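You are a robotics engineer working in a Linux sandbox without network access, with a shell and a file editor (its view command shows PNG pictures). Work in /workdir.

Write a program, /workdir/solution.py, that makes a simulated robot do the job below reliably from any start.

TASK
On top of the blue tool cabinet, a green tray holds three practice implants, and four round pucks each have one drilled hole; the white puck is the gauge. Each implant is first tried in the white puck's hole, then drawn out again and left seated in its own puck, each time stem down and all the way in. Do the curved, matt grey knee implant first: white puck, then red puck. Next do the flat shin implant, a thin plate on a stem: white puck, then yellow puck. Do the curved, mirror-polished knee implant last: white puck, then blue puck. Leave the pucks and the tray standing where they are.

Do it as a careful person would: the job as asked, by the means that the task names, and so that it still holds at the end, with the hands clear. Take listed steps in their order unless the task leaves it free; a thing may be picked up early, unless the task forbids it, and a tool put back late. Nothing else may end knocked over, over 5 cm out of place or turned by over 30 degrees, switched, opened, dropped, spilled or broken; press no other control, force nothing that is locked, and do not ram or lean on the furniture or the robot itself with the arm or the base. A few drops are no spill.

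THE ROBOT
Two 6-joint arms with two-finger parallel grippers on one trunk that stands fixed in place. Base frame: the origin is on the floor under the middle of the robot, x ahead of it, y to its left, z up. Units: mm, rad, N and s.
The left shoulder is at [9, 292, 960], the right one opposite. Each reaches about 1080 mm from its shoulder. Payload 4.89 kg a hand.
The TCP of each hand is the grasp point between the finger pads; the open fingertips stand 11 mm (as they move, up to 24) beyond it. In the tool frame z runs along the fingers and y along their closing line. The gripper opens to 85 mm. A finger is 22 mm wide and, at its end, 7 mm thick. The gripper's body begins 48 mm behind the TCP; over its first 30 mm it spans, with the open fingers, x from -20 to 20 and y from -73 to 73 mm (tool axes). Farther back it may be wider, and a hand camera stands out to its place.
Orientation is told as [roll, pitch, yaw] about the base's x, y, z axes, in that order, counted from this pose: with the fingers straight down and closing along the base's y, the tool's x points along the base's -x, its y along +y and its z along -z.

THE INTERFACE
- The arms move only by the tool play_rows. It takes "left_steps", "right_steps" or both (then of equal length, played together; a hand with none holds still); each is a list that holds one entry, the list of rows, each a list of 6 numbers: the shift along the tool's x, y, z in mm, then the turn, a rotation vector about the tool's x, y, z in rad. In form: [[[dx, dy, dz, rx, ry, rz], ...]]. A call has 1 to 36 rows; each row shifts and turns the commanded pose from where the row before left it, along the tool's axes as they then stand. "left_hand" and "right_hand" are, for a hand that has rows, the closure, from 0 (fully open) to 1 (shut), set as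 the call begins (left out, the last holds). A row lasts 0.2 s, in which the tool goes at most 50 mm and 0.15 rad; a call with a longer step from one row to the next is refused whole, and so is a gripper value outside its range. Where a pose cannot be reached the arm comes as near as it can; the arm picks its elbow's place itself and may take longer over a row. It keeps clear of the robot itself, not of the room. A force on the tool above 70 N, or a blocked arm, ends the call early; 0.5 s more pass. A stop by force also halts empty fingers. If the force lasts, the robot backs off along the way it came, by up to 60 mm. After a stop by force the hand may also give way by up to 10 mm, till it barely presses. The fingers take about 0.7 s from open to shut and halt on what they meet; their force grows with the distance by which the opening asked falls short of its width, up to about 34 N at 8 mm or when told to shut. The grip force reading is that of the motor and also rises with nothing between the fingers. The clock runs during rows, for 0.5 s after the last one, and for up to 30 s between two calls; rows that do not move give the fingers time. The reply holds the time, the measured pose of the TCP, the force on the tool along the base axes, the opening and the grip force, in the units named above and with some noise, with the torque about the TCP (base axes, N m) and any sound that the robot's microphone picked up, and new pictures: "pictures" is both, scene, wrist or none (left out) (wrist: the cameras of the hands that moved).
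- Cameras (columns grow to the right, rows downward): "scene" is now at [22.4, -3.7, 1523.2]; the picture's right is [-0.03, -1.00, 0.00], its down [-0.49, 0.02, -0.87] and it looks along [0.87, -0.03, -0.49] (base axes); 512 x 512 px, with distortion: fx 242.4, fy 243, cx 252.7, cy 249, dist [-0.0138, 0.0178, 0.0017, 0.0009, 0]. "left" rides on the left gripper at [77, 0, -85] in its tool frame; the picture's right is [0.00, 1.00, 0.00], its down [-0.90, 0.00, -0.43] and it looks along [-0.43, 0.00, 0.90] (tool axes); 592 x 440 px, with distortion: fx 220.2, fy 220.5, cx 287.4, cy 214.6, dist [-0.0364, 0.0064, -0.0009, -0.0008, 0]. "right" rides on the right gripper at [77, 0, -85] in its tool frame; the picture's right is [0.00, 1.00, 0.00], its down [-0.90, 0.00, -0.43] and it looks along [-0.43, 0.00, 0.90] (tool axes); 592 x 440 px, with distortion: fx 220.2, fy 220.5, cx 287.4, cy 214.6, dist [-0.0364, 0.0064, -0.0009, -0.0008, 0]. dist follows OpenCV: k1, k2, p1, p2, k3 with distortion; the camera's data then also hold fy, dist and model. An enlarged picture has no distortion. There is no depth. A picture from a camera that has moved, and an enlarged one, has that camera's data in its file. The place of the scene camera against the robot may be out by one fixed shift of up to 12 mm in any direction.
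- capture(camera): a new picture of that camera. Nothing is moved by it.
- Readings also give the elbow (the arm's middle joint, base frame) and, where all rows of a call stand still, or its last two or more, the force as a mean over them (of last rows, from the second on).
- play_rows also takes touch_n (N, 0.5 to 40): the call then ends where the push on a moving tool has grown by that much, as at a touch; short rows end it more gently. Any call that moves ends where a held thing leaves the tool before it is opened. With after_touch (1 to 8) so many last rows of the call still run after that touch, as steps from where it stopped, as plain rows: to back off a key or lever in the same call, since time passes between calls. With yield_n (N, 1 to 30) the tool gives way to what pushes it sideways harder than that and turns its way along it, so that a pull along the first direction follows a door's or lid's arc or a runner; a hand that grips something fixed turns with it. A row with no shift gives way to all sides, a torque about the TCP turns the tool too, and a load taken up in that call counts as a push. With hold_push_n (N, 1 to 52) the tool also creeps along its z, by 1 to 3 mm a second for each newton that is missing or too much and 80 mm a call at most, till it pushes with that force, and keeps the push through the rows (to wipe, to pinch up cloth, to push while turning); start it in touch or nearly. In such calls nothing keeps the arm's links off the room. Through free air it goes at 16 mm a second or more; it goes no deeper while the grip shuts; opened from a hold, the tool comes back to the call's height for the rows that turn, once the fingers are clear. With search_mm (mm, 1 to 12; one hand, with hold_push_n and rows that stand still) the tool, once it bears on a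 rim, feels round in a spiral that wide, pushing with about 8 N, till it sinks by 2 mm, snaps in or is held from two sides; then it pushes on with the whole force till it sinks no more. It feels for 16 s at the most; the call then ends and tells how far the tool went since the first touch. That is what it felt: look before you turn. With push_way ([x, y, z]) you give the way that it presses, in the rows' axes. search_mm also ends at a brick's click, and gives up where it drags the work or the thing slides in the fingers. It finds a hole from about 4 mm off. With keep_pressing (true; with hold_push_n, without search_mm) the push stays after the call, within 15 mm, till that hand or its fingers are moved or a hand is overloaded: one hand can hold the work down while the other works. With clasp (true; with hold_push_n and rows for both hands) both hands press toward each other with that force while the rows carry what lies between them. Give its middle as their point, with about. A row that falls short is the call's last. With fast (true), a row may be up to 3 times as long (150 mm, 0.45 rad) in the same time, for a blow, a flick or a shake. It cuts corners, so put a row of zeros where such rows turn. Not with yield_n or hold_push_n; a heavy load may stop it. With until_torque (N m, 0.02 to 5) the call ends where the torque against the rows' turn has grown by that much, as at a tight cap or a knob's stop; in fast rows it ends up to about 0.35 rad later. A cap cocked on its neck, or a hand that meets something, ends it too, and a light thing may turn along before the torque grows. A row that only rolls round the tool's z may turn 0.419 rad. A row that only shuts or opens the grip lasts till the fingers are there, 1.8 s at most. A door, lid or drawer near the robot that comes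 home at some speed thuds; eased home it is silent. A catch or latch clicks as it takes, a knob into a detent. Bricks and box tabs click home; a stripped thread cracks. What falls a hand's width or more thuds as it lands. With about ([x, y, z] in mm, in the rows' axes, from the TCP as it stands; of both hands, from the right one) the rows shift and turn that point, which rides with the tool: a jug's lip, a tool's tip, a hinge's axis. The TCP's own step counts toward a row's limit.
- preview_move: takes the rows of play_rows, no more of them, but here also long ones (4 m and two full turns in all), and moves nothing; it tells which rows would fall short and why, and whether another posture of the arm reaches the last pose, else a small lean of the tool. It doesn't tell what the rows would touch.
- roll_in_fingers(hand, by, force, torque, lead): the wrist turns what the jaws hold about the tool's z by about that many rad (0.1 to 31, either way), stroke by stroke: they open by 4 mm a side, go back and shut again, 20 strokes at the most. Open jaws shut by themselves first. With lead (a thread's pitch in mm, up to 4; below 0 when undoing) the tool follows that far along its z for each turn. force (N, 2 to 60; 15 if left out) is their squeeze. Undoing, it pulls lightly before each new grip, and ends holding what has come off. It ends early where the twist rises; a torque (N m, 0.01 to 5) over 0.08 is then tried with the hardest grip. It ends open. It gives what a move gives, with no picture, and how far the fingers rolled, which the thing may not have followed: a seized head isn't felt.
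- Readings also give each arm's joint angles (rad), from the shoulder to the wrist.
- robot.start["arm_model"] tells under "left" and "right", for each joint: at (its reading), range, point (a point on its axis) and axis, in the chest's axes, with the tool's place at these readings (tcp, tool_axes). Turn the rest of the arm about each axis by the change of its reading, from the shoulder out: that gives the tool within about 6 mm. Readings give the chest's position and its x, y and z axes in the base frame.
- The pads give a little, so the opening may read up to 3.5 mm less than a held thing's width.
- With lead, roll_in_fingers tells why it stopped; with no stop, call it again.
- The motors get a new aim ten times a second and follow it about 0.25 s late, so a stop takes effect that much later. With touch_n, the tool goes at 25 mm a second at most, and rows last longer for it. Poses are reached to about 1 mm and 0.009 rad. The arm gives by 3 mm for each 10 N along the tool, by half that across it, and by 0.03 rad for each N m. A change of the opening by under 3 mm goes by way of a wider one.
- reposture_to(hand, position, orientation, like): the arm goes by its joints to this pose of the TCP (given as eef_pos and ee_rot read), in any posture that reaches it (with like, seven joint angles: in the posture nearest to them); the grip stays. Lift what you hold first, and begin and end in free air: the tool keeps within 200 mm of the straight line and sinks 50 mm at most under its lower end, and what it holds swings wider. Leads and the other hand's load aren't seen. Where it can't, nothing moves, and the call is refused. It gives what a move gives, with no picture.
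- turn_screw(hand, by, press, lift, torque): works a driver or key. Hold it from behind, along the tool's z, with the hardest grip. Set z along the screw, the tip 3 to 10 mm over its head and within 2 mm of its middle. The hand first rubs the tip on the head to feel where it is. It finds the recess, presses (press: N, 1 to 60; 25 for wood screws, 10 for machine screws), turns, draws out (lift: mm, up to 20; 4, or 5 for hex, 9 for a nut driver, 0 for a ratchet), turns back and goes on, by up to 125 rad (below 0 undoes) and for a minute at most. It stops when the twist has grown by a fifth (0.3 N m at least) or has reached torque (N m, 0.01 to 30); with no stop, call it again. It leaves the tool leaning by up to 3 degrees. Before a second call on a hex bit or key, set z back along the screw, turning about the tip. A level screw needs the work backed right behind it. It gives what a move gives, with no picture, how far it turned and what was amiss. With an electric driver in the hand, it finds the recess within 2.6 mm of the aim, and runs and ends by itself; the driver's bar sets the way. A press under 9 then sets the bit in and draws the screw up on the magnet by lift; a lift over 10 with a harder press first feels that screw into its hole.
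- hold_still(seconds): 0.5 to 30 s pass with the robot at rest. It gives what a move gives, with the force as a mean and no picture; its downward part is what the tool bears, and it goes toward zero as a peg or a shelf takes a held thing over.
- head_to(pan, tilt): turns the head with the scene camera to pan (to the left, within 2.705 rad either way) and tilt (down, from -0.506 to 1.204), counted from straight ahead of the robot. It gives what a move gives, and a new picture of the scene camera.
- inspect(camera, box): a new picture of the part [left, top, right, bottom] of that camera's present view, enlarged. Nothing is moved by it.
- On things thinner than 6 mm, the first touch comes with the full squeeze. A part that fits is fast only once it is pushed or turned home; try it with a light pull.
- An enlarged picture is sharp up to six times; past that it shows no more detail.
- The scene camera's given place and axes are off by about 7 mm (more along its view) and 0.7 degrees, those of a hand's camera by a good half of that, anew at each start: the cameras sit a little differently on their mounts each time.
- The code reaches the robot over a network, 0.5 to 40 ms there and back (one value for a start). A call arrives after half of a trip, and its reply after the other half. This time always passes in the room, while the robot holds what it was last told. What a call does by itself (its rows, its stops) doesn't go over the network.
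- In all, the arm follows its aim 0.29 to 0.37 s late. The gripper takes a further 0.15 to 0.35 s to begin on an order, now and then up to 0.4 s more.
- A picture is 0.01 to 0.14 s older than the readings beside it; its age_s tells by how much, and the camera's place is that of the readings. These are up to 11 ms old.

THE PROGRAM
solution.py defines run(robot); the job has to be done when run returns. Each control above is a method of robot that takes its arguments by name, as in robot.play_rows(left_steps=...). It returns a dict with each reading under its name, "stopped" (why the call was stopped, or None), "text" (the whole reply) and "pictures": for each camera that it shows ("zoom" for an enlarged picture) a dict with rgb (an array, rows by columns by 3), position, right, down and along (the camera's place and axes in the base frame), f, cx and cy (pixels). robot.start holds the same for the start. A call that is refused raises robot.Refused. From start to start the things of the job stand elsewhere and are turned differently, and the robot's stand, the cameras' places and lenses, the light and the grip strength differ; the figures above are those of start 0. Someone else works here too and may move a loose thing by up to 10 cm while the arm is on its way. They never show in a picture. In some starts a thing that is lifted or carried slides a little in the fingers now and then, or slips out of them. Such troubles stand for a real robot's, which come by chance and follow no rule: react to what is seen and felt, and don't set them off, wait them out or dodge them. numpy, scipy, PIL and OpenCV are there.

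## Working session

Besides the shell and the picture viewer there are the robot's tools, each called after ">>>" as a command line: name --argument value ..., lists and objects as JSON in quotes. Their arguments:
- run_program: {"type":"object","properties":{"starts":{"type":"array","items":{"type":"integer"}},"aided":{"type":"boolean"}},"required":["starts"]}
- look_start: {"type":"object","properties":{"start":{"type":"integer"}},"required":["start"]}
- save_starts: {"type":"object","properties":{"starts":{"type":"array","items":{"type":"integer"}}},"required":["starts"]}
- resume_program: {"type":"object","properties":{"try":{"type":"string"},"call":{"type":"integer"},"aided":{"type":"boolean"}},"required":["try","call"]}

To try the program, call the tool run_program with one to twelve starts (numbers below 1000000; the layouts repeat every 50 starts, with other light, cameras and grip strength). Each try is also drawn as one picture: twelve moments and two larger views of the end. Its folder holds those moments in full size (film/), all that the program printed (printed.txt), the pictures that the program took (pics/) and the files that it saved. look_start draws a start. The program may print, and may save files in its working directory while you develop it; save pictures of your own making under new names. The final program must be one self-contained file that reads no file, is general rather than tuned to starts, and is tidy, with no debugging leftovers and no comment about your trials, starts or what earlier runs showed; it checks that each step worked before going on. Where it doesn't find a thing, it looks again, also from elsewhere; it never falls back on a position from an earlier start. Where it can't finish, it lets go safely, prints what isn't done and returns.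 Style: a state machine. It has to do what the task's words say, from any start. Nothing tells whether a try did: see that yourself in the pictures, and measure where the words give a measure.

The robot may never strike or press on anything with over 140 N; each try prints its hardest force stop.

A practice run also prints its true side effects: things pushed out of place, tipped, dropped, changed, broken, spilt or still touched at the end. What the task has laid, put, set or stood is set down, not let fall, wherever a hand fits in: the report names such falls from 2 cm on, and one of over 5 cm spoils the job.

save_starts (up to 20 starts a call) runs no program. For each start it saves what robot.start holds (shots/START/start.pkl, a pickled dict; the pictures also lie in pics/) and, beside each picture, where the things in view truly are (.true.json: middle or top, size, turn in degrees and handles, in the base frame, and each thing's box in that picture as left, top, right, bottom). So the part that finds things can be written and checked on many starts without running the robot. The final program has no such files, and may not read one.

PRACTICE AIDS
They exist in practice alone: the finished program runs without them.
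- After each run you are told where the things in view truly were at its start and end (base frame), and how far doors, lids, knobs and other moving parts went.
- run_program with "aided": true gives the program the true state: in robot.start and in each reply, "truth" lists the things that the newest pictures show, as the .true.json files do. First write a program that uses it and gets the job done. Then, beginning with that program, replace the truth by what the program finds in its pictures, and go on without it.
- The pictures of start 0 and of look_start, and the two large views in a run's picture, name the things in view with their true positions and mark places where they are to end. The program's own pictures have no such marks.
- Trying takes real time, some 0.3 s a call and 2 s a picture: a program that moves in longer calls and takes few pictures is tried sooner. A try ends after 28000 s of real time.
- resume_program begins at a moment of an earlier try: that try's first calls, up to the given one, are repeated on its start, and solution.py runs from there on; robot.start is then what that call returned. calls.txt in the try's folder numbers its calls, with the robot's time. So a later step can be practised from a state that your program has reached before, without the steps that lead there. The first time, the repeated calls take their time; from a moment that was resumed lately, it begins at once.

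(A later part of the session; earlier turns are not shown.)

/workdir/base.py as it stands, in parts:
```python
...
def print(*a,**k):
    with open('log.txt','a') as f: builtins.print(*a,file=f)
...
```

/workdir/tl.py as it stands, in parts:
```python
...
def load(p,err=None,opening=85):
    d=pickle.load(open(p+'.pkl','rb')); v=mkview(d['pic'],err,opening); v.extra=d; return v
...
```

```bash
cd /workdir; cat > slips.py <<'E'
import sys,pickle,glob,numpy as np,re
for d in sorted(sum([glob.glob(f'runs/{n}_*') for n in sys.argv[1:]],[])):
    st,rec=pickle.load(open(d+'/rec.pkl','rb')); t0=tg=0
    for i,(n,k,r) in enumerate(rec):
        if isinstance(r,str) or 'time' not in r: continue
        s='left' if 'left_steps' in k else 'right'
        if k.get(s+'_hand')==1: tg=r['time']; w=r[s+'_gripper_width']
        if 'left the tool' in (r.get('stopped') or '') or (n=='play_rows' and r[s+'_gripper_width']<1.5 and last>1.5):
            print(d[5:],i,'w',w,'since grasp %.1f'%(r['time']-tg),'since last reply %.1f'%(r['time']-t0),'rows',len(k[s+'_steps'][0]),(r['stopped'] or 'none')[:50],'open',r[s+'_gripper_width'],re.findall(r'sound.*',r['text'])[:1])
        t0=r['time']; last=r[s+'_gripper_width']
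E
python slips.py 011 013 014 | cut -c1-250; grep -A8 "plan left lay down" runs/014_start0/log.txt | grep "gripped\|lifted\|held" | cut -c1-150
```

```text
011_start0 34 w 59.9 since grasp 6.5 since last reply 4.6 rows 17 stopped in row 17 (right hand): the held thing lef open 0.1 []
011_start7 34 w 60.0 since grasp 2.4 since last reply 2.4 rows 6 stopped in row 6 (right hand): the held thing left open 0.2 []
011_start8 152 w 60.3 since grasp 4.8 since last reply 3.0 rows 11 stopped in row 11 (left hand): the held thing left open 0.0 []
013_start4 265 w 60.0 since grasp 2.2 since last reply 2.2 rows 6 stopped in row 6 (right hand): the held thing left open 0.0 []
014_start0 43 w 60.1 since grasp 4.4 since last reply 2.5 rows 17 stopped in row 7 (right hand): the held thing left open 0.0 []
014_start0 131 w 42.1 since grasp 4.6 since last reply 2.7 rows 17 stopped in row 8 (right hand): the held thing left open 0.1 []
014_start0 151 w 11.3 since grasp 5.0 since last reply 3.1 rows 25 stopped in row 8 (left hand): the held thing left  open 0.1 []
014_start0 172 w 11.4 since grasp 5.3 since last reply 3.3 rows 25 stopped in row 9 (left hand): the held thing left  open 0.0 []
014_start9 61 w 60.4 since grasp 4.2 since last reply 2.3 rows 19 stopped in row 7 (right hand): the held thing left open 0.0 []
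014_start9 80 w 11.3 since grasp 17.5 since last reply 15.6 rows 30 stopped in row 30 (left hand): the held thing left open 0.0 []
014_start9 146 w 42.3 since grasp 2.5 since last reply 2.5 rows 6 stopped in row 6 (right hand): the held thing left open 0.0 []
   gripped False 11.3 [0.18 0.24 0.36]
   lifted 11.3 [-0.1 -0.3 -0.7]
   gripped False 11.4 [-0.04  0.03  0.07]
   lifted 11.4 [ 0.5  0.  -0.1]
   gripped False 11.7 [-0.09 -0.21  0.11]
   lifted 11.7 [ 0.  -0.3 -1.3]
```

```bash
cd /workdir; ls; wc -l src/*.py; cat build.sh
```

```text
base.py
build.sh
dev.py
e1.py
e2.py
e3.py
e4.py
e5.py
e6.py
e7.py
e8.py
err0.pkl
err1.pkl
mc.py
mcv.py
mont.py
pics
rd.py
replay.py
runs
shots
slips.py
sol_v1_dev.py
sol_v3_dev.py
solution.py
src
src_v2
st.py
start0
summ.sh
t1.py
t2.py
t3.py
t4.py
t5.py
t_cal.py
t_cal2.py
t_col.py
t_hand.py
t_kin.py
t_model.py
t_ortho.py
tab.py
tl.py
   77 src/a_geom.py
  155 src/b_arm.py
   94 src/c_view.py
  184 src/d_solid.py
   88 src/e_fit.py
  204 src/f_find.py
  230 src/g_plan.py
  586 src/h_job.py
 1618 total
#!/bin/bash
cd /workdir
if [ "$1" = final ]; then cat src/*.py | grep -v '  #D$' > solution.py; else cat src/*.py dev.py $1 > solution.py; fi
python -c "import ast;ast.parse(open('/workdir/solution.py').read())" && wc -l solution.py
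```

```bash
cd /workdir; cat src/h_job.py
```

```text
# ---------------------------------------------------------------- the workplace and the hands

FLAT_SLACK = (10, 10, 0.4, 0.002, 0.002, 0.1)
SEATED_SLACK = (2, 2, 1.0, 0.03, 0.03, 0.15)
LYING_SLACK = (6, 6, 6, 0.25, 0.25, 0.25)
HELD_SLACK = (4, 1.5, 4, 0.03, 0.15, 0.04)
WIDE, NARROW = (7, 5, 3, 2, 1.2, 0.7, 0.4), (2, 1.3, 0.8, 0.5, 0.4, 0.3)
SURE, LIKELY = 0.55, 0.42
EMPTY = 1.5
# Places on the cabinet's top to look over, as shares of its depth and width, and the side to look from.
LOOKOUTS = [(0.6, 0.5, 0), (0.7, 0.2, 0.5), (0.7, 0.8, -0.5), (0.35, 0.25, -0.6), (0.35, 0.75, 0.6)]


class Dropped(Exception):
    """The implant has left the fingers."""


class Hindered(Exception):
    """A step did not work out; it may be tried again after a fresh look."""


class Workplace:
    """What is known of the things on the cabinet, and the ways to move over them and look at them."""

    def __init__(self, robot):
        self.robot = robot
        self.arms = [Arm(robot, side) for side in ("left", "right")]
        puck, knee, shin = puck_solid(), knee_solid(), shin_solid()
        grips = knee_grips(knee)
        self.tray = Thing("tray", tray_solid(), "green", TRAY_HOLES)
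        self.pucks = {colour: Thing(colour + " puck", puck, colour, PUCK_HOLES) for colour in ("white", "red", "yellow", "blue")}
        self.holders = [self.tray, *self.pucks.values()]
        self.implants = {"matt knee": Thing("matt knee", knee, grips=grips, rests=KNEE_RESTS),
                         "shin": Thing("shin", shin, grips=shin_grips(shin), rests=SHIN_RESTS),
                         "polished knee": Thing("polished knee", knee, grips=grips, rests=KNEE_RESTS)}
        self.things = self.holders + list(self.implants.values())
        self.level, self.top = CABINET_HEIGHT, None
        self.arm, self.implant = self.arms[1], None
        self.grip = self.hold = None

    def terrain(self, without=None):
        things = [thing for thing in self.things if thing.pose and thing is not without]
        if self.tray.pose and not self.implant:
            things += [Thing("implant", self.implants["matt knee"].solid, pose=self.tray.pose.shifted(self.tray.pose.R @ hole))
                       for hole in self.tray.holes]
        return Terrain(self.top, self.level, things)

    def body(self):
        """Points of the working hand and of what it holds, in the tool's frame."""
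        hand = hand_points(round(self.arm.opening))
        return np.vstack([hand, self.hold(self.implant.solid.skin[::5])]) if self.hold else hand

    def go(self, poses, **options):
        """Moves the working arm and returns whether a touch that was asked for ended the move."""
        stopped = self.arm.move(poses, **options)
        if stopped and "row's line" not in stopped: log("   stopped:", stopped[:150], self.arm.force)  #D
        if self.hold:
            self.implant.pose = self.arm.pose @ self.hold
            if "left the tool" in (stopped or ""):
                self.arm.play([STILL] * 6)
            if self.arm.opening < EMPTY:
                self.hold = None
                raise Dropped(f"the {self.implant.name} has left the fingers")
        if stopped and "row's line" not in stopped:
            raise Hindered(stopped)
        return bool(stopped)

    def steer(self, point, target, tolerance):
        """Brings a point of the tool's frame to the target, making up for the slack in the joints."""
        for gain in (0.85, 0.8, 0.7, 0.6, 0.6):
            miss = target - self.arm.pose(point)
            log("   steer", miss.round(2))  #D
            if np.linalg.norm(miss * (1, 1, 0.3)) < tolerance:
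                break
            self.go(self.arm.aim.shifted(miss * gain), rest=1)

    def travel(self, end):
        """Takes the working arm over everything to the pose; False if it can't get there."""
        arm, terrain = self.arm, self.terrain(self.implant if self.hold else None)
        way = terrain.route(arm, arm.joints, arm.aim, end, self.body(), margin=0.06)
        if way:
            arm.parked = False
            self.go(way[0], step=30 if self.hold else 45, rest=1)
        return bool(way)

    def park(self):
        """Takes the working arm out of the other's way."""
        arm = self.arm
        rest = Pose([330, np.sign(arm.shoulder[1]) * 470, self.level + 330], leaning(0, 0))
        if not arm.parked and not self.travel(rest):
            arm.move(arm.drawn_up(arm.aim, max(0, self.level + 300 - arm.aim.p[2]), 0.7))
            arm.reposture(rest)
        if arm.pose.gap(rest)[0] > 40:
            raise Hindered(f"the {arm.side} arm does not get out of the way")
        arm.parked = True

    def use(self, arm):
        if arm is not self.arm:
            self.park()
            self.arm = arm

    def use_nearest(self, place):
        self.use(min(self.arms, key=lambda arm: np.linalg.norm(place - arm.shoulder) + 80 * arm.parked))

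    def view_from(self, target, distance, slant, swing):
        """Brings the camera to look at the target from about that side; False if no such place is free."""
        terrain, outward = self.terrain(self.implant if self.hold else None), heading(target - self.arm.shoulder)
        for farther, share, steeper in itertools.product((0, 50, 100), (1, 0.5, 0), (0, 0.3, 0.6)):
            pose = viewpoint(target, distance + farther, min(slant + steeper, 1.1), outward + share * swing)
            if self.arm.strain(pose) < 1.5 and terrain.crowding(pose.raised(-20)(self.body())) == 0 and self.travel(pose):
                return True
        return False

    def place(self, holder, pose):
        """Notes where a tray or puck stands, and with it the implants in its holes."""
        for implant in self.implants.values():
            if implant.holder is holder:
                implant.pose = pose @ holder.pose.inverse() @ implant.pose
        holder.pose = pose

    def refit(self, holder, views, starts, reaches=WIDE):
        """Fits a tray or puck from each start in turn till the views bear one out."""
        trial = Thing(holder.name, holder.solid)
        scene = [thing for thing in self.things if thing is not holder]
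        for trial.pose in starts:
            slack = FLAT_SLACK if holder is self.tray else FLAT_SLACK[:5] + (0.001,)
            agreement = trial.fit(views, scene, slack, reaches)
            log("   refit", holder.name, trial.pose.p.round(2), round(agreement, 2)); show(holder.name, views, [trial], scene)  #D
            if agreement > (SURE if views[0].grain(trial.middle) < 1 else LIKELY):
                self.place(holder, trial.pose)
                return True
        return False

    def spot(self, holder, view):
        return self.refit(holder, [view], ColourMap(view, self.level).likely_poses(holder, self.top))

    def take_stock(self, view, measure_top=False):
        """Notes where the view shows the tray and the pucks, and returns those that it shows."""
        colours, found = ColourMap(view, self.level), []
        top = colours.cabinet() if measure_top else None
        self.top = self.top if top is None else top
        for holder in self.holders if self.top is not None else ():
            starts = [holder.pose] if holder.pose else []
            if not starts or np.mean(view.shows(holder.surface)) > 0.7:
                if self.refit(holder, [view], itertools.chain(colours.likely_poses(holder, self.top), starts)):
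                    found.append(holder)
        return found

    def lookouts(self):
        return [(np.r_[self.top[0] + (depth, width) * (self.top[1] - self.top[0]), self.level + 30], swing)
                for depth, width, swing in LOOKOUTS]

    def look_over(self, place, swing):
        """A picture from high over the place, or None."""
        if not self.hold:
            self.use_nearest(place)
        return self.arm.picture() if self.view_from(place, 340, 0.25, swing) else None

    def sight(self, holder):
        """Finds a tray or puck exactly with the working hand's camera, looking round if it isn't where it was."""
        def close():
            return self.refit(holder, [self.arm.close_up(holder.surface, 12)], [holder.pose.at_height(self.level)])

        if close() or (self.spot(holder, self.arm.picture()) and close()):
            return
        for distance, slant, swing in ((300, 0.5, 0), (300, 0.7, 0.8), (300, 0.7, -0.8)):
            if self.view_from(holder.middle, distance, slant, swing) and self.spot(holder, self.arm.picture()) and close():
                return
        raise Hindered(f"the {holder.name} is not in sight")

    def held_view(self):
        return self.arm.close_up(np.vstack([self.implant.surface, self.implant.pose.p]), 12)

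    def sight_held(self, earlier=None):
        """Measures how the implant sits in the fingers; False if the picture doesn't tell."""
        arm, implant, view = self.arm, self.implant, self.held_view()
        if earlier:
            view.pair_with(earlier)
        fits = []
        for reaches, bonus in ((NARROW[1:], 0.06), ((4, 3) + NARROW, 0)):
            implant.pose = arm.pose @ self.hold
            fits.append((implant.fit([view], self.things, HELD_SLACK, reaches, arm.pose) + bonus, implant.pose))
        agreement, implant.pose = max(fits, key=lambda pair: pair[0])
        if agreement < 0.62:
            expected = arm.pose @ self.hold
            turns = all_turns()[np.sum(all_turns() * expected.R, (1, 2)) > 1 + 2 * np.cos(0.8)]
            poses = matching_poses(implant.solid, [view], expected(implant.solid.centre), turns, 20)
            found = best_pose(implant, [view], self.things, poses, LYING_SLACK)
            log("   held search", round(agreement, 2), round(found[0], 2))  #D
            agreement, implant.pose = max([(agreement, implant.pose), found], key=lambda pair: pair[0])
        change = (arm.pose.inverse() @ implant.pose); log("   held", round(agreement, 2), "tip in tool", change.p.round(2), "moved", (change.p - self.hold.p).round(2), turn_vector(change.R @ self.hold.R.T).round(3), "w", arm.opening); show("held", [view], [implant], self.things)  #D
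        if agreement > LIKELY:
            self.hold = arm.pose.inverse() @ implant.pose
        implant.pose = arm.pose @ self.hold
        return agreement > LIKELY

    def sight_resting(self):
        """Whether the working hand's camera sees the implant where it should be; its pose is refined."""
        implant, before = self.implant, self.implant.pose
        view = self.arm.close_up(implant.surface, 12)
        if implant.holder:
            agreement = implant.fit([view], self.things, SEATED_SLACK, (3,) + NARROW, Pose(before.p))
        else:
            agreement = implant.fit([view], self.things, (0.4, 0.4, 0.2, 0.01, 0.01, 0.01), NARROW[1:])
        log("   resting", round(agreement, 2), implant.pose.p.round(2), "moved", (implant.pose.p - before.p).round(2), turn_vector(implant.pose.R @ before.R.T).round(3)); show("resting", [view], [implant], self.things)  #D
        if agreement < LIKELY:
            implant.pose = before
        return agreement >= LIKELY

    def holder_of(self, implant):
        """The tray or puck in whose hole the implant stands all the way in, or None."""
        for holder in self.holders:
            gaps = holder.pose(holder.holes) - implant.pose.p
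            if np.linalg.norm(gaps, axis=1).min() < 3.5 and implant.pose.R[2, 2] > np.cos(0.12):
                return holder
        return None

    def examine(self, place):
        """Looks at a place from three sides and takes what lies there for the implant, if it fits."""
        implant, views, masks = self.implant, [], []
        self.use_nearest(place)
        grid = np.stack(np.meshgrid(np.arange(-45, 46, 3), np.arange(-45, 46, 3), np.arange(9, 70, 3)), -1)
        for slant, swing in ((0.1, 0), (0.7, -1.1), (0.7, 1.1)):
            if self.view_from(place, 230, slant, swing):
                views.append(self.arm.close_up(place[None], 72))
                masks.append(stray_metal(views[-1], self.things, self.top, self.level))
                places = grid + np.r_[place[:2], self.level]
                metal = metal_places(views, masks, places) - 1e-4 * np.linalg.norm(places - place, axis=-1)
                place = places[np.unravel_index(metal.argmax(), metal.shape)]
        if len(views) < 2:
            return False
        keep_case(self, views, place)  #D
        near = [holder for holder in self.holders if np.linalg.norm(holder.middle - place) < holder.solid.radius + 50]
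        for holder in near:
            self.refit(holder, views, [holder.pose], WIDE[2:])
        for other in self.implants.values():
            if other.holder and np.linalg.norm(other.middle - place) < 100:
                hole = min(other.holder.holes, key=lambda hole: np.linalg.norm(other.holder.pose(hole) - other.pose.p))
                agreement, pose = seated_poses(other, other.holder, hole, views, self.things)
                other.pose = pose if agreement > max(LIKELY, other.agreement(views, self.things)) else other.pose
        fits = [best_pose(implant, views, self.things, matching_poses(implant.solid, views, place, all_turns(), 30), LYING_SLACK)]
        fits += [seated_poses(implant, holder, hole, views, self.things) for holder in near for hole in holder.holes
                 if np.linalg.norm((holder.pose(hole) - place)[:2]) < 35]
        agreement, implant.pose = max(fits, key=lambda pair: pair[0])
        log("   examine", place, [round(f[0], 2) for f in fits], "middle", implant.middle.round(1), "axis", implant.pose.R[:, 2].round(2), "y", implant.pose.R[:, 1].round(2)); show("examine", views, [implant], self.things)  #D
        on_top = np.all(implant.middle > np.r_[self.top[0] + 15, self.level]) and np.all(implant.middle[:2] < self.top[1] - 15)
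        others = [other.middle for other in self.implants.values() if other is not implant]
        if agreement > LIKELY and on_top and np.linalg.norm(others - implant.middle, axis=1).min() > 25:
            implant.holder = self.holder_of(implant)
        else:
            implant.pose = None
        return bool(implant.pose)

    def suspects(self, view):
        """The places where the view shows stray metal, the most first."""
        places = ColourMap(view, self.level).places + 15 * UP
        metal = metal_places([view], [stray_metal(view, self.things, self.top, self.level)], places)
        log("   over"); show("over", [view], self.things, self.things)  #D
        for _ in range(2):
            place = places[np.unravel_index(metal.argmax(), metal.shape)]
            log("   metal", place, metal.max())  #D
            if metal.max() > 0.1:
                yield place
            metal[np.linalg.norm(places - place, axis=-1) < 60] = 0


# ---------------------------------------------------------------- the job

STEPS = [("matt knee", "white"), ("matt knee", "red"), ("shin", "white"), ("shin", "yellow"),
         ("polished knee", "white"), ("polished knee", "blue")]
PROBES = [(0, 0), (0, 0), (1.5, 0), (-1.5, 0), (3, 0), (-3, 0), (0, 1.5), (0, -1.5)]
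< truncated lines 274-303 >
...           return self.lay_down if self.hold and state != self.lay_down else self.finish
        if not self.implant:
            return self.overview if all(arm.calibrated for arm in self.arms) else self.survey
        if self.hold:
            return self.carry if self.setbacks % 4 else self.lay_down
        return self.search

    def survey(self):
        """Finds the cabinet's top, the tray and the pucks roughly: from the head, else with the hands' cameras."""
        for arm in self.arms:
            self.use(arm)
        self.park()
        needed = {self.tray, self.pucks["white"]}
        for pan, tilt in ((0.0, 0.65), (0.3, 0.5), (-0.3, 0.8)):
            needed -= set(self.take_stock(View(self.robot.head_to(pan=pan, tilt=tilt)["pictures"]["scene"]), True))
            if not needed:
                return self.calibrate
        for arm in self.arms:
            self.use(arm)
            self.travel(Pose([380, arm.shoulder[1] / 4, self.level + 330], leaning(0, 0)))
            needed -= set(self.take_stock(arm.picture(), True))
            if not needed:
                return self.calibrate
        raise Hindered("not in sight: " + ", ".join(holder.name for holder in needed))

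    def calibrate(self):
        """Finds how each hand's camera sits on its mount, from several views of the gauge puck."""
        gauge = self.pucks["white"]
        for arm in self.arms:
            if arm.calibrated:
                continue
            self.use(arm)
            views = []
            for distance, slant, swing in ((270, 0.5, 0), (170, 0.9, -0.9), (170, 0.1, 0), (190, 0.9, 0.9)):
                if self.view_from(gauge.middle, distance, slant, swing):
                    if not views and gauge not in self.take_stock(arm.picture(), True):
                        raise Hindered("the white puck is not in sight")
                    views.append(arm.close_up(gauge.surface, 16))
            gauge.fit(views, self.things, (15, 15, 10, 0.001, 0.001, 0.001), (7, 5, 4) + WIDE[2:] + NARROW[3:], arm=arm)
            log("   calib", arm.side, gauge.pose.p.round(2), arm.mount_error.p.round(2), np.degrees(turn_vector(arm.mount_error.R)).round(2), [round(gauge.agreement([v], self.things), 2) for v in views], self.top[0]); show("calib", views, [gauge], self.things)  #D
            if len(views) < 3 or min(gauge.agreement([view], self.things) for view in views) < SURE:
                arm.mount_error = Pose()
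                raise Hindered("the views of the white puck disagree")
            arm.calibrated, self.level = True, gauge.pose.p[2]
        return self.overview

    def overview(self):
        """Finds the cabinet's top, the tray and all the pucks with the hands' cameras."""
        needed = set(self.holders)
        for count, (place, swing) in enumerate(self.lookouts()):
            view = self.look_over(place, swing)
            needed -= set(self.take_stock(view, count == 0) if view else ())
            log("   overview", self.top[0], [h.name for h in needed])  #D
            if not needed:
                return self.identify
        names = ", ".join(holder.name for holder in needed)
        for holder in needed:
            holder.pose = None
        raise Hindered("not in sight: " + names)

    def identify(self):
        """Tells the three implants in the tray apart: by shape, and the two knees by their gloss."""
        tray, views = self.tray, []
        self.use_nearest(tray.middle)
        for slant, swing in ((0.5, -0.4), (0.1, 0.3)):
            if self.view_from(tray.middle, 310, slant, swing):
                if not views:
                    self.sight(tray)
                views.append(self.arm.close_up(np.vstack([tray.surface, tray.surface + 50 * UP]), 0))
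        if not views or not self.refit(tray, views, [tray.pose]):
            raise Hindered("the tray is not in sight")
        holes, found = list(tray.holes), []
        for implant, count in ((self.implants["matt knee"], 2), (self.implants["shin"], 1)):
            fits = sorted(((*seated_poses(implant, tray, hole, views, self.holders), hole) for hole in holes), key=lambda f: -f[0])
            log("   ident", implant.name, [(round(f[0], 2), f[2][:2]) for f in fits])  #D
            for agreement, pose, hole in fits[:count]:
                if agreement < 0.36:
                    raise Hindered("an implant is not seen in the tray")
                holes.remove(hole)
                found.append(pose)
        matt, shin, polished = self.implants.values()
        matt.pose, polished.pose, shin.pose = found
        log("   glitter", glitter(matt, views), glitter(polished, views))  #D
        if glitter(matt, views) > glitter(polished, views):
            matt.pose, polished.pose = polished.pose, matt.pose
        matt.holder = shin.holder = polished.holder = tray
        show("ident", views, self.things, self.things)  #D
        return self.plan

    def seats(self):
        """The implant's poses in the puck's hole."""
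        return Goals([(0.0, upright(self.puck.pose(self.puck.holes[0]), yaw)) for yaw in np.arange(36) * np.pi / 18], True)

    def rests(self):
        """Poses in which the implant may be laid on the mat, to be taken up again with a better grip."""
        solid, terrain, choices = self.implant.solid, self.terrain(self.implant), []
        for (crowding, place), (cost, tilt), yaw in itertools.product(
                terrain.free_places(), self.implant.rests, np.arange(16) * np.pi / 8):
            axes = turn(UP * yaw) @ turn(tilt)
            pose = Pose(place - axes @ solid.middle, axes)
            pose = pose.raised(self.level - pose(solid.skin)[:, 2].min())
            choices.append((crowding + cost + 0.5 * (axes[0, 2] + 0.3) ** 2, pose))

        def leads_on(goal):
            laid = Thing(self.implant.name, solid, grips=self.implant.grips, pose=goal)
            return goal.R[2, 2] < -0.9 or terrain.best_grasp(self.arms, laid, self.seats(), 100)

        return Goals(choices, False, leads_on)

    def plan(self):
        """Chooses the arm and the grip: straight to the puck if that can be, else to lay the implant down better."""
        while self.steps and self.implants[self.steps[0][0]].holder is self.pucks[self.steps[0][1]]:
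            print("The {} is seated in the {} puck.".format(*self.steps.pop(0)))
            self.setbacks = 0
        if not self.steps:
            return self.finish
        self.implant, self.puck = self.implants[self.steps[0][0]], self.pucks[self.steps[0][1]]
        terrain = self.terrain(self.implant)
        found = self.straight_in = terrain.best_grasp(self.arms, self.implant, self.seats())
        found = found or terrain.best_grasp(self.arms, self.implant, self.rests(), 0.4)
        if not found:
            raise Hindered(f"no grip takes the {self.implant.name}")
        arm, self.grip = found
        log("   plan", arm.side, "direct" if self.straight_in else "lay down", self.grip.tool.p.round(1), self.grip.tool.R[:, 2].round(2), self.grip.width, self.grip.gape, round(self.grip.cost, 2), "way", (self.implant.pose.R @ self.grip.tool.R[:, 2]).round(2))  #D
        self.use(arm)
        return self.approach

    def approach(self):
        """Brings the open hand before the implant and looks whether that is still there."""
        self.arm.grip(self.grip.gape)
        if not self.travel(backed_off(self.implant.pose @ self.grip.tool)):
            raise Hindered(f"the {self.implant.name} is out of reach")
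        if not self.sight_resting():
            raise Hindered(f"the {self.implant.name} is not where it was")
        return self.grasp

    def grasp(self):
        """Goes in along the fingers, shuts them and checks the width."""
        arm, implant, grip = self.arm, self.implant, self.grip
        tool = implant.pose @ grip.tool
        met = self.go([backed_off(tool, 40), tool], step=4, rest=1, touch_n=5)
        if not met or arm.pose.gap(tool)[0] < 3:
            if not met:
                self.steer(np.zeros(3), tool.p, 1.0)
            arm.grip(0)
            log("   gripped", met, arm.opening, arm.force)  #D
            if arm.opening > EMPTY and abs(arm.opening - grip.width) < 5:
                self.hold = arm.pose.inverse() @ implant.pose
                return self.lift
            arm.grip(grip.gape)
        log("   failed at", (arm.pose.p - tool.p).round(1), arm.force); show("failed", [arm.close_up(implant.surface, 20)], self.things, self.things)  #D
        self.go(backed_off(tool), step=15)
        implant.bad_grips.append(grip)
        raise Hindered(f"the fingers did not get hold of the {implant.name} as planned")

    def lift(self):
        """Draws the implant straight up and measures how it sits in the fingers."""
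        self.implant.holder, self.implant.bad_grips, self.probes = None, [], 0
        self.go(self.arm.aim.raised(LIFT), step=8, rest=1)
        log("   lifted", self.arm.opening, self.arm.force)  #D
        self.sight_held()
        return self.carry if self.straight_in else self.lay_down

    def choose_goal(self, goals):
        arm, terrain = self.arm, self.terrain(self.implant)
        found = terrain.best_goal(arm, arm.joints, arm.aim, self.hold.inverse(), self.grip.width, goals, self.body())
        self.goal = found and found[1]
        return self.goal

    def tool_at(self, height):
        """The tool's pose that has the implant that far over its goal."""
        return self.goal.raised(height) @ self.hold.inverse()

    def carry(self):
        """Takes the implant over the puck's hole and looks whether the puck is still there."""
        if not self.choose_goal(self.seats()) or not self.travel(self.tool_at(HOVER)):
            return self.lay_down
        self.sight(self.puck)
        hole = self.puck.pose(self.puck.holes[0])
        if np.linalg.norm(hole - self.goal.p) > 20:
            return self.carry
        self.goal.p = hole
        self.sight_held()
        return self.align

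    def align(self):
        """Hovers with the tip over the rim and measures tip and hole from the same place."""
        arm, implant, puck = self.arm, self.implant, self.puck
        earlier = None
        for height in (19, 6):
            if self.go(self.tool_at(HOLE_DEPTH + height), step=5, rest=1, touch_n=5):
                raise Hindered(f"the {implant.name} met something over the {puck.name}")
            earlier = earlier or self.held_view()
        if not self.sight_held(earlier):
            raise Hindered(f"the {implant.name} is not seen in the fingers")
        if not self.refit(puck, [arm.close_up(puck.surface, 5)], [puck.pose], NARROW):
            raise Hindered(f"the {puck.name} is not where it was")
        self.goal.p = puck.pose(puck.holes[0])
        return self.insert

    def insert(self):
        """Lowers the stem till it touches; if that is on the rim, lifts it and tries again a little aside."""
        arm, implant = self.arm, self.implant
        ahead = unit((self.goal.p - arm.camera().p) * (1, 1, 0))
        aside = np.array(PROBES[self.probes % len(PROBES)]) @ [ahead, np.cross(UP, ahead)]
        self.steer(self.hold.p, self.goal.p + aside + UP * (HOLE_DEPTH + 2.5), 0.4)
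        height = implant.pose.p[2] - self.goal.p[2]
        levels = np.r_[height - 1:HOLE_DEPTH - 4:-1, HOLE_DEPTH - 6:3:-3, 3:-5:-1]
        touched = self.go([arm.aim.raised(level - height) for level in levels], touch_n=3)
        miss = implant.pose.p - self.goal.p
        log("   inserted", touched, miss.round(2), arm.force, turn_vector(implant.pose.R @ self.goal.R.T).round(3), "probe", self.probes)  #D
        if miss[2] < 3:
            return self.release
        show("stuck", [arm.close_up(implant.pose.p[None], 30)], [implant, self.puck], self.things)  #D
        self.go(arm.aim.raised(HOLE_DEPTH + 5 - miss[2]), step=5)
        self.probes += 1
        if self.probes % len(PROBES) == 0:
            raise Hindered(f"the stem does not enter the {self.puck.name}")
        return self.align if self.probes % len(PROBES) == 1 else self.insert

    def let_go(self):
        self.arm.grip(self.grip.width + LET_GO)
        self.hold = None
        self.go(backed_off(self.arm.aim), step=15, rest=1)

    def release(self):
        """Lets go, draws back and looks whether the implant stands all the way in."""
        implant = self.implant
        self.let_go()
        implant.holder = self.puck
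        implant.holder = self.holder_of(implant) if self.sight_resting() else None
        if implant.holder is not self.puck:
            raise Hindered(f"the {implant.name} is not seen seated in the {self.puck.name}")
        return self.plan

    def lay_down(self):
        """Sets the implant down on the mat, so that it can be taken with a better grip."""
        arm, implant = self.arm, self.implant
        if not self.choose_goal(self.rests()) or not self.travel(self.tool_at(HOVER)):
            places = [place for _, place in self.terrain(implant).free_places()]
            if not any(self.travel(arm.aim.shifted((place - implant.middle) * (1, 1, 0))) for place in places):
                raise Hindered(f"there is no place to lay the {implant.name}")
            self.goal = implant.pose
        log("   lay at", self.goal.p.round(1), self.goal.R[:, 2].round(2), self.goal.R[:, 1].round(2))  #D
        self.sight_held()
        self.set_down()
        self.setbacks += 1
        return self.search if self.setbacks <= PATIENCE else self.finish

    def set_down(self):
        """Lowers the held implant till it touches, and lets go."""
        height = self.implant.surface[:, 2].min() - self.level
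        self.go([self.arm.aim.raised(level - height) for level in np.r_[height:8:-4, 8:-9:-1.5]], touch_n=3)
        log("   laid", self.implant.surface[:, 2].min().round(1), self.arm.force)  #D
        self.let_go()

    def search(self):
        """Finds the implant again: first where it last was, then all over the cabinet's top."""
        implant = self.implant
        if implant.pose:
            self.last_place = np.r_[implant.middle[:2], self.level + 30]
        implant.pose = implant.holder = None
        self.arm.grip(FULL_OPENING)
        for count, (place, swing) in enumerate([(self.last_place, 0)] + self.lookouts()):
            view = self.look_over(place, swing)
            if view:
                self.take_stock(view)
                if any(map(self.examine, self.suspects(view))):
                    return self.plan
            if count == 1 and any(map(self.examine, (self.last_place, self.pucks["white"].middle + 25 * UP))):
                return self.plan
        self.setbacks += PATIENCE // 2
        raise Hindered(f"the {implant.name} is not to be found")

    def finish(self):
        """Lets go of what is still held and takes the hand clear."""
        if self.hold:
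            self.set_down()
        self.park()
        return None


def run(robot):
    Job(robot).run()
```

```bash
cd /workdir; sed -n 268,310p src/h_job.py; cat dev.py; cat e8.py
```

```text
# ---------------------------------------------------------------- the job

STEPS = [("matt knee", "white"), ("matt knee", "red"), ("shin", "white"), ("shin", "yellow"),
         ("polished knee", "white"), ("polished knee", "blue")]
PROBES = [(0, 0), (0, 0), (1.5, 0), (-1.5, 0), (3, 0), (-3, 0), (0, 1.5), (0, -1.5)]
PATIENCE = 12


class Job(Workplace):
    """The state machine: each state is a method that returns the next one."""

    def __init__(self, robot):
        super().__init__(robot)
        self.steps, self.setbacks, self.probes = list(STEPS), 0, 0
        self.puck = self.goal = self.straight_in = self.last_place = None

    def run(self):
        state = self.survey
        while state:
            log("==", state.__name__, self.steps[:1], self.arm.side)  #D
            try:
                state = state()
            except (Dropped, Hindered, self.robot.Refused) as trouble:
                print(f"{state.__name__}: {trouble}")
                log("!!", state.__name__, trouble)  #D
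                state = self.after_trouble(state)
        for name, colour in self.steps:
            print(f"Not done: the {name} into the {colour} puck.")

    def after_trouble(self, state):
        self.setbacks += 1
        if state == self.finish:
            return self.finish if self.setbacks <= PATIENCE + 4 else None
        if self.setbacks > PATIENCE:
            return self.lay_down if self.hold and state != self.lay_down else self.finish
        if not self.implant:
            return self.overview if all(arm.calibrated for arm in self.arms) else self.survey
        if self.hold:
            return self.carry if self.setbacks % 4 else self.lay_down
        return self.search

    def survey(self):


import pickle, builtins, time as _time, traceback, os
_T0=_time.process_time(); _N=[0]; _REC=[]; _NOW=[0]
np.set_printoptions(precision=3,suppress=True,linewidth=200,legacy='1.25')
def log(*a):
    with open('log.txt','a') as f: builtins.print(*a,*( ['  [call %d t %.0f cpu %.0f]'%(len(_REC),_NOW[0],_time.process_time()-_T0)] if a[0] in('==','!!') else []),file=f)
def show(name,views,things,scene):
    for v in views:
        im=(255*(v.rgb/255)**.75).astype(np.uint8)
        for t in things:
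            if t.pose:
                for x,y in v.project(t.edges(v,scene)[0]): cv2.circle(im,(int(x*16),int(y*16)),9,(255,0,0),-1,cv2.LINE_AA,4)
        _N[0]+=1; n='v%03d_%s.jpg'%(_N[0],name.replace(' ','_')); cv2.imwrite(n,im[...,::-1])
        with open('log.txt','rb+') as f: f.seek(-1,2); f.write((' <%d>\n'%_N[0]).encode())
def keep_case(job,views,place):
    if os.environ.get('REPLAY'): return
    pickle.dump(dict(name=job.implant.name,place=place,top=job.top,level=job.level,things={t.name:t.pose and (t.pose.p,t.pose.R) for t in job.things},side=job.arm.side,puck=job.puck.name,
      views=[dict(pic=dict(position=v.told.p,right=v.told.R[:,0],down=v.told.R[:,1],along=v.told.R[:,2],f=v.f[0],fy=v.f[1],cx=v.centre[0],cy=v.centre[1],rgb=v.rgb),err=(job.arm.mount_error.p,job.arm.mount_error.R)) for v in views]),open('case%03d.pkl'%_N[0],'wb'))
def _pack(r):
    r=dict(r); r['pictures']={k:dict(p,rgb=cv2.imencode('.png',p['rgb'])[1]) for k,p in (r.get('pictures') or {}).items()}; return r
class _Rec:
    def __init__(s,robot): s._r=robot; s.start=robot.start; s.Refused=robot.Refused
    def __getattr__(s,n):
        def call(**k):
            try: r=getattr(s._r,n)(**k)
            except s.Refused as e: _REC.append((n,k,str(e))); raise
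            _REC.append((n,k,_pack(r))); _NOW[0]=r.get('time',_NOW[0]); return r
        return call
_run=run
def run(robot):
    log('start')
    try: _run(_Rec(robot))
    except Exception: log('CRASH',traceback.format_exc()); print('CRASH')
    finally:
        log('==','end')
        if not os.environ.get('REPLAY'): pickle.dump((_pack(robot.start),_REC),open('rec.pkl','wb'))
# recovery test: lets each implant fall once on purpose, somewhere on its way (dev only)
_rng=np.random.default_rng(); _carry=Job.carry
def carry(self):
    done=self.__dict__.setdefault('_dropped',{}); name=self.implant.name
    want=done.setdefault(name,['white','white','own'][_rng.integers(3)])
    if want and (want=='white')==(self.steps[0][1]=='white') and self.choose_goal(self.seats()):
        done[name]=None; share=float(np.clip(_rng.uniform(-0.15,1.15),0,1))
        end=self.tool_at(HOLE_DEPTH+36); mid=self.arm.aim.toward(end,share).at_height(max(end.p[2],self.arm.aim.p[2])+(15 if 0<share<1 else 0)).shifted(np.r_[_rng.normal(0,2,2),0])
        if self.travel(mid):
            log('   TEST DROP',name,round(share,2),self.implant.pose.p.round(0)); self.arm.grip(85); self.arm.play([STILL]*8); self.hold=None
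            raise Dropped('test drop')
    return _carry(self)
Job.carry=carry
```

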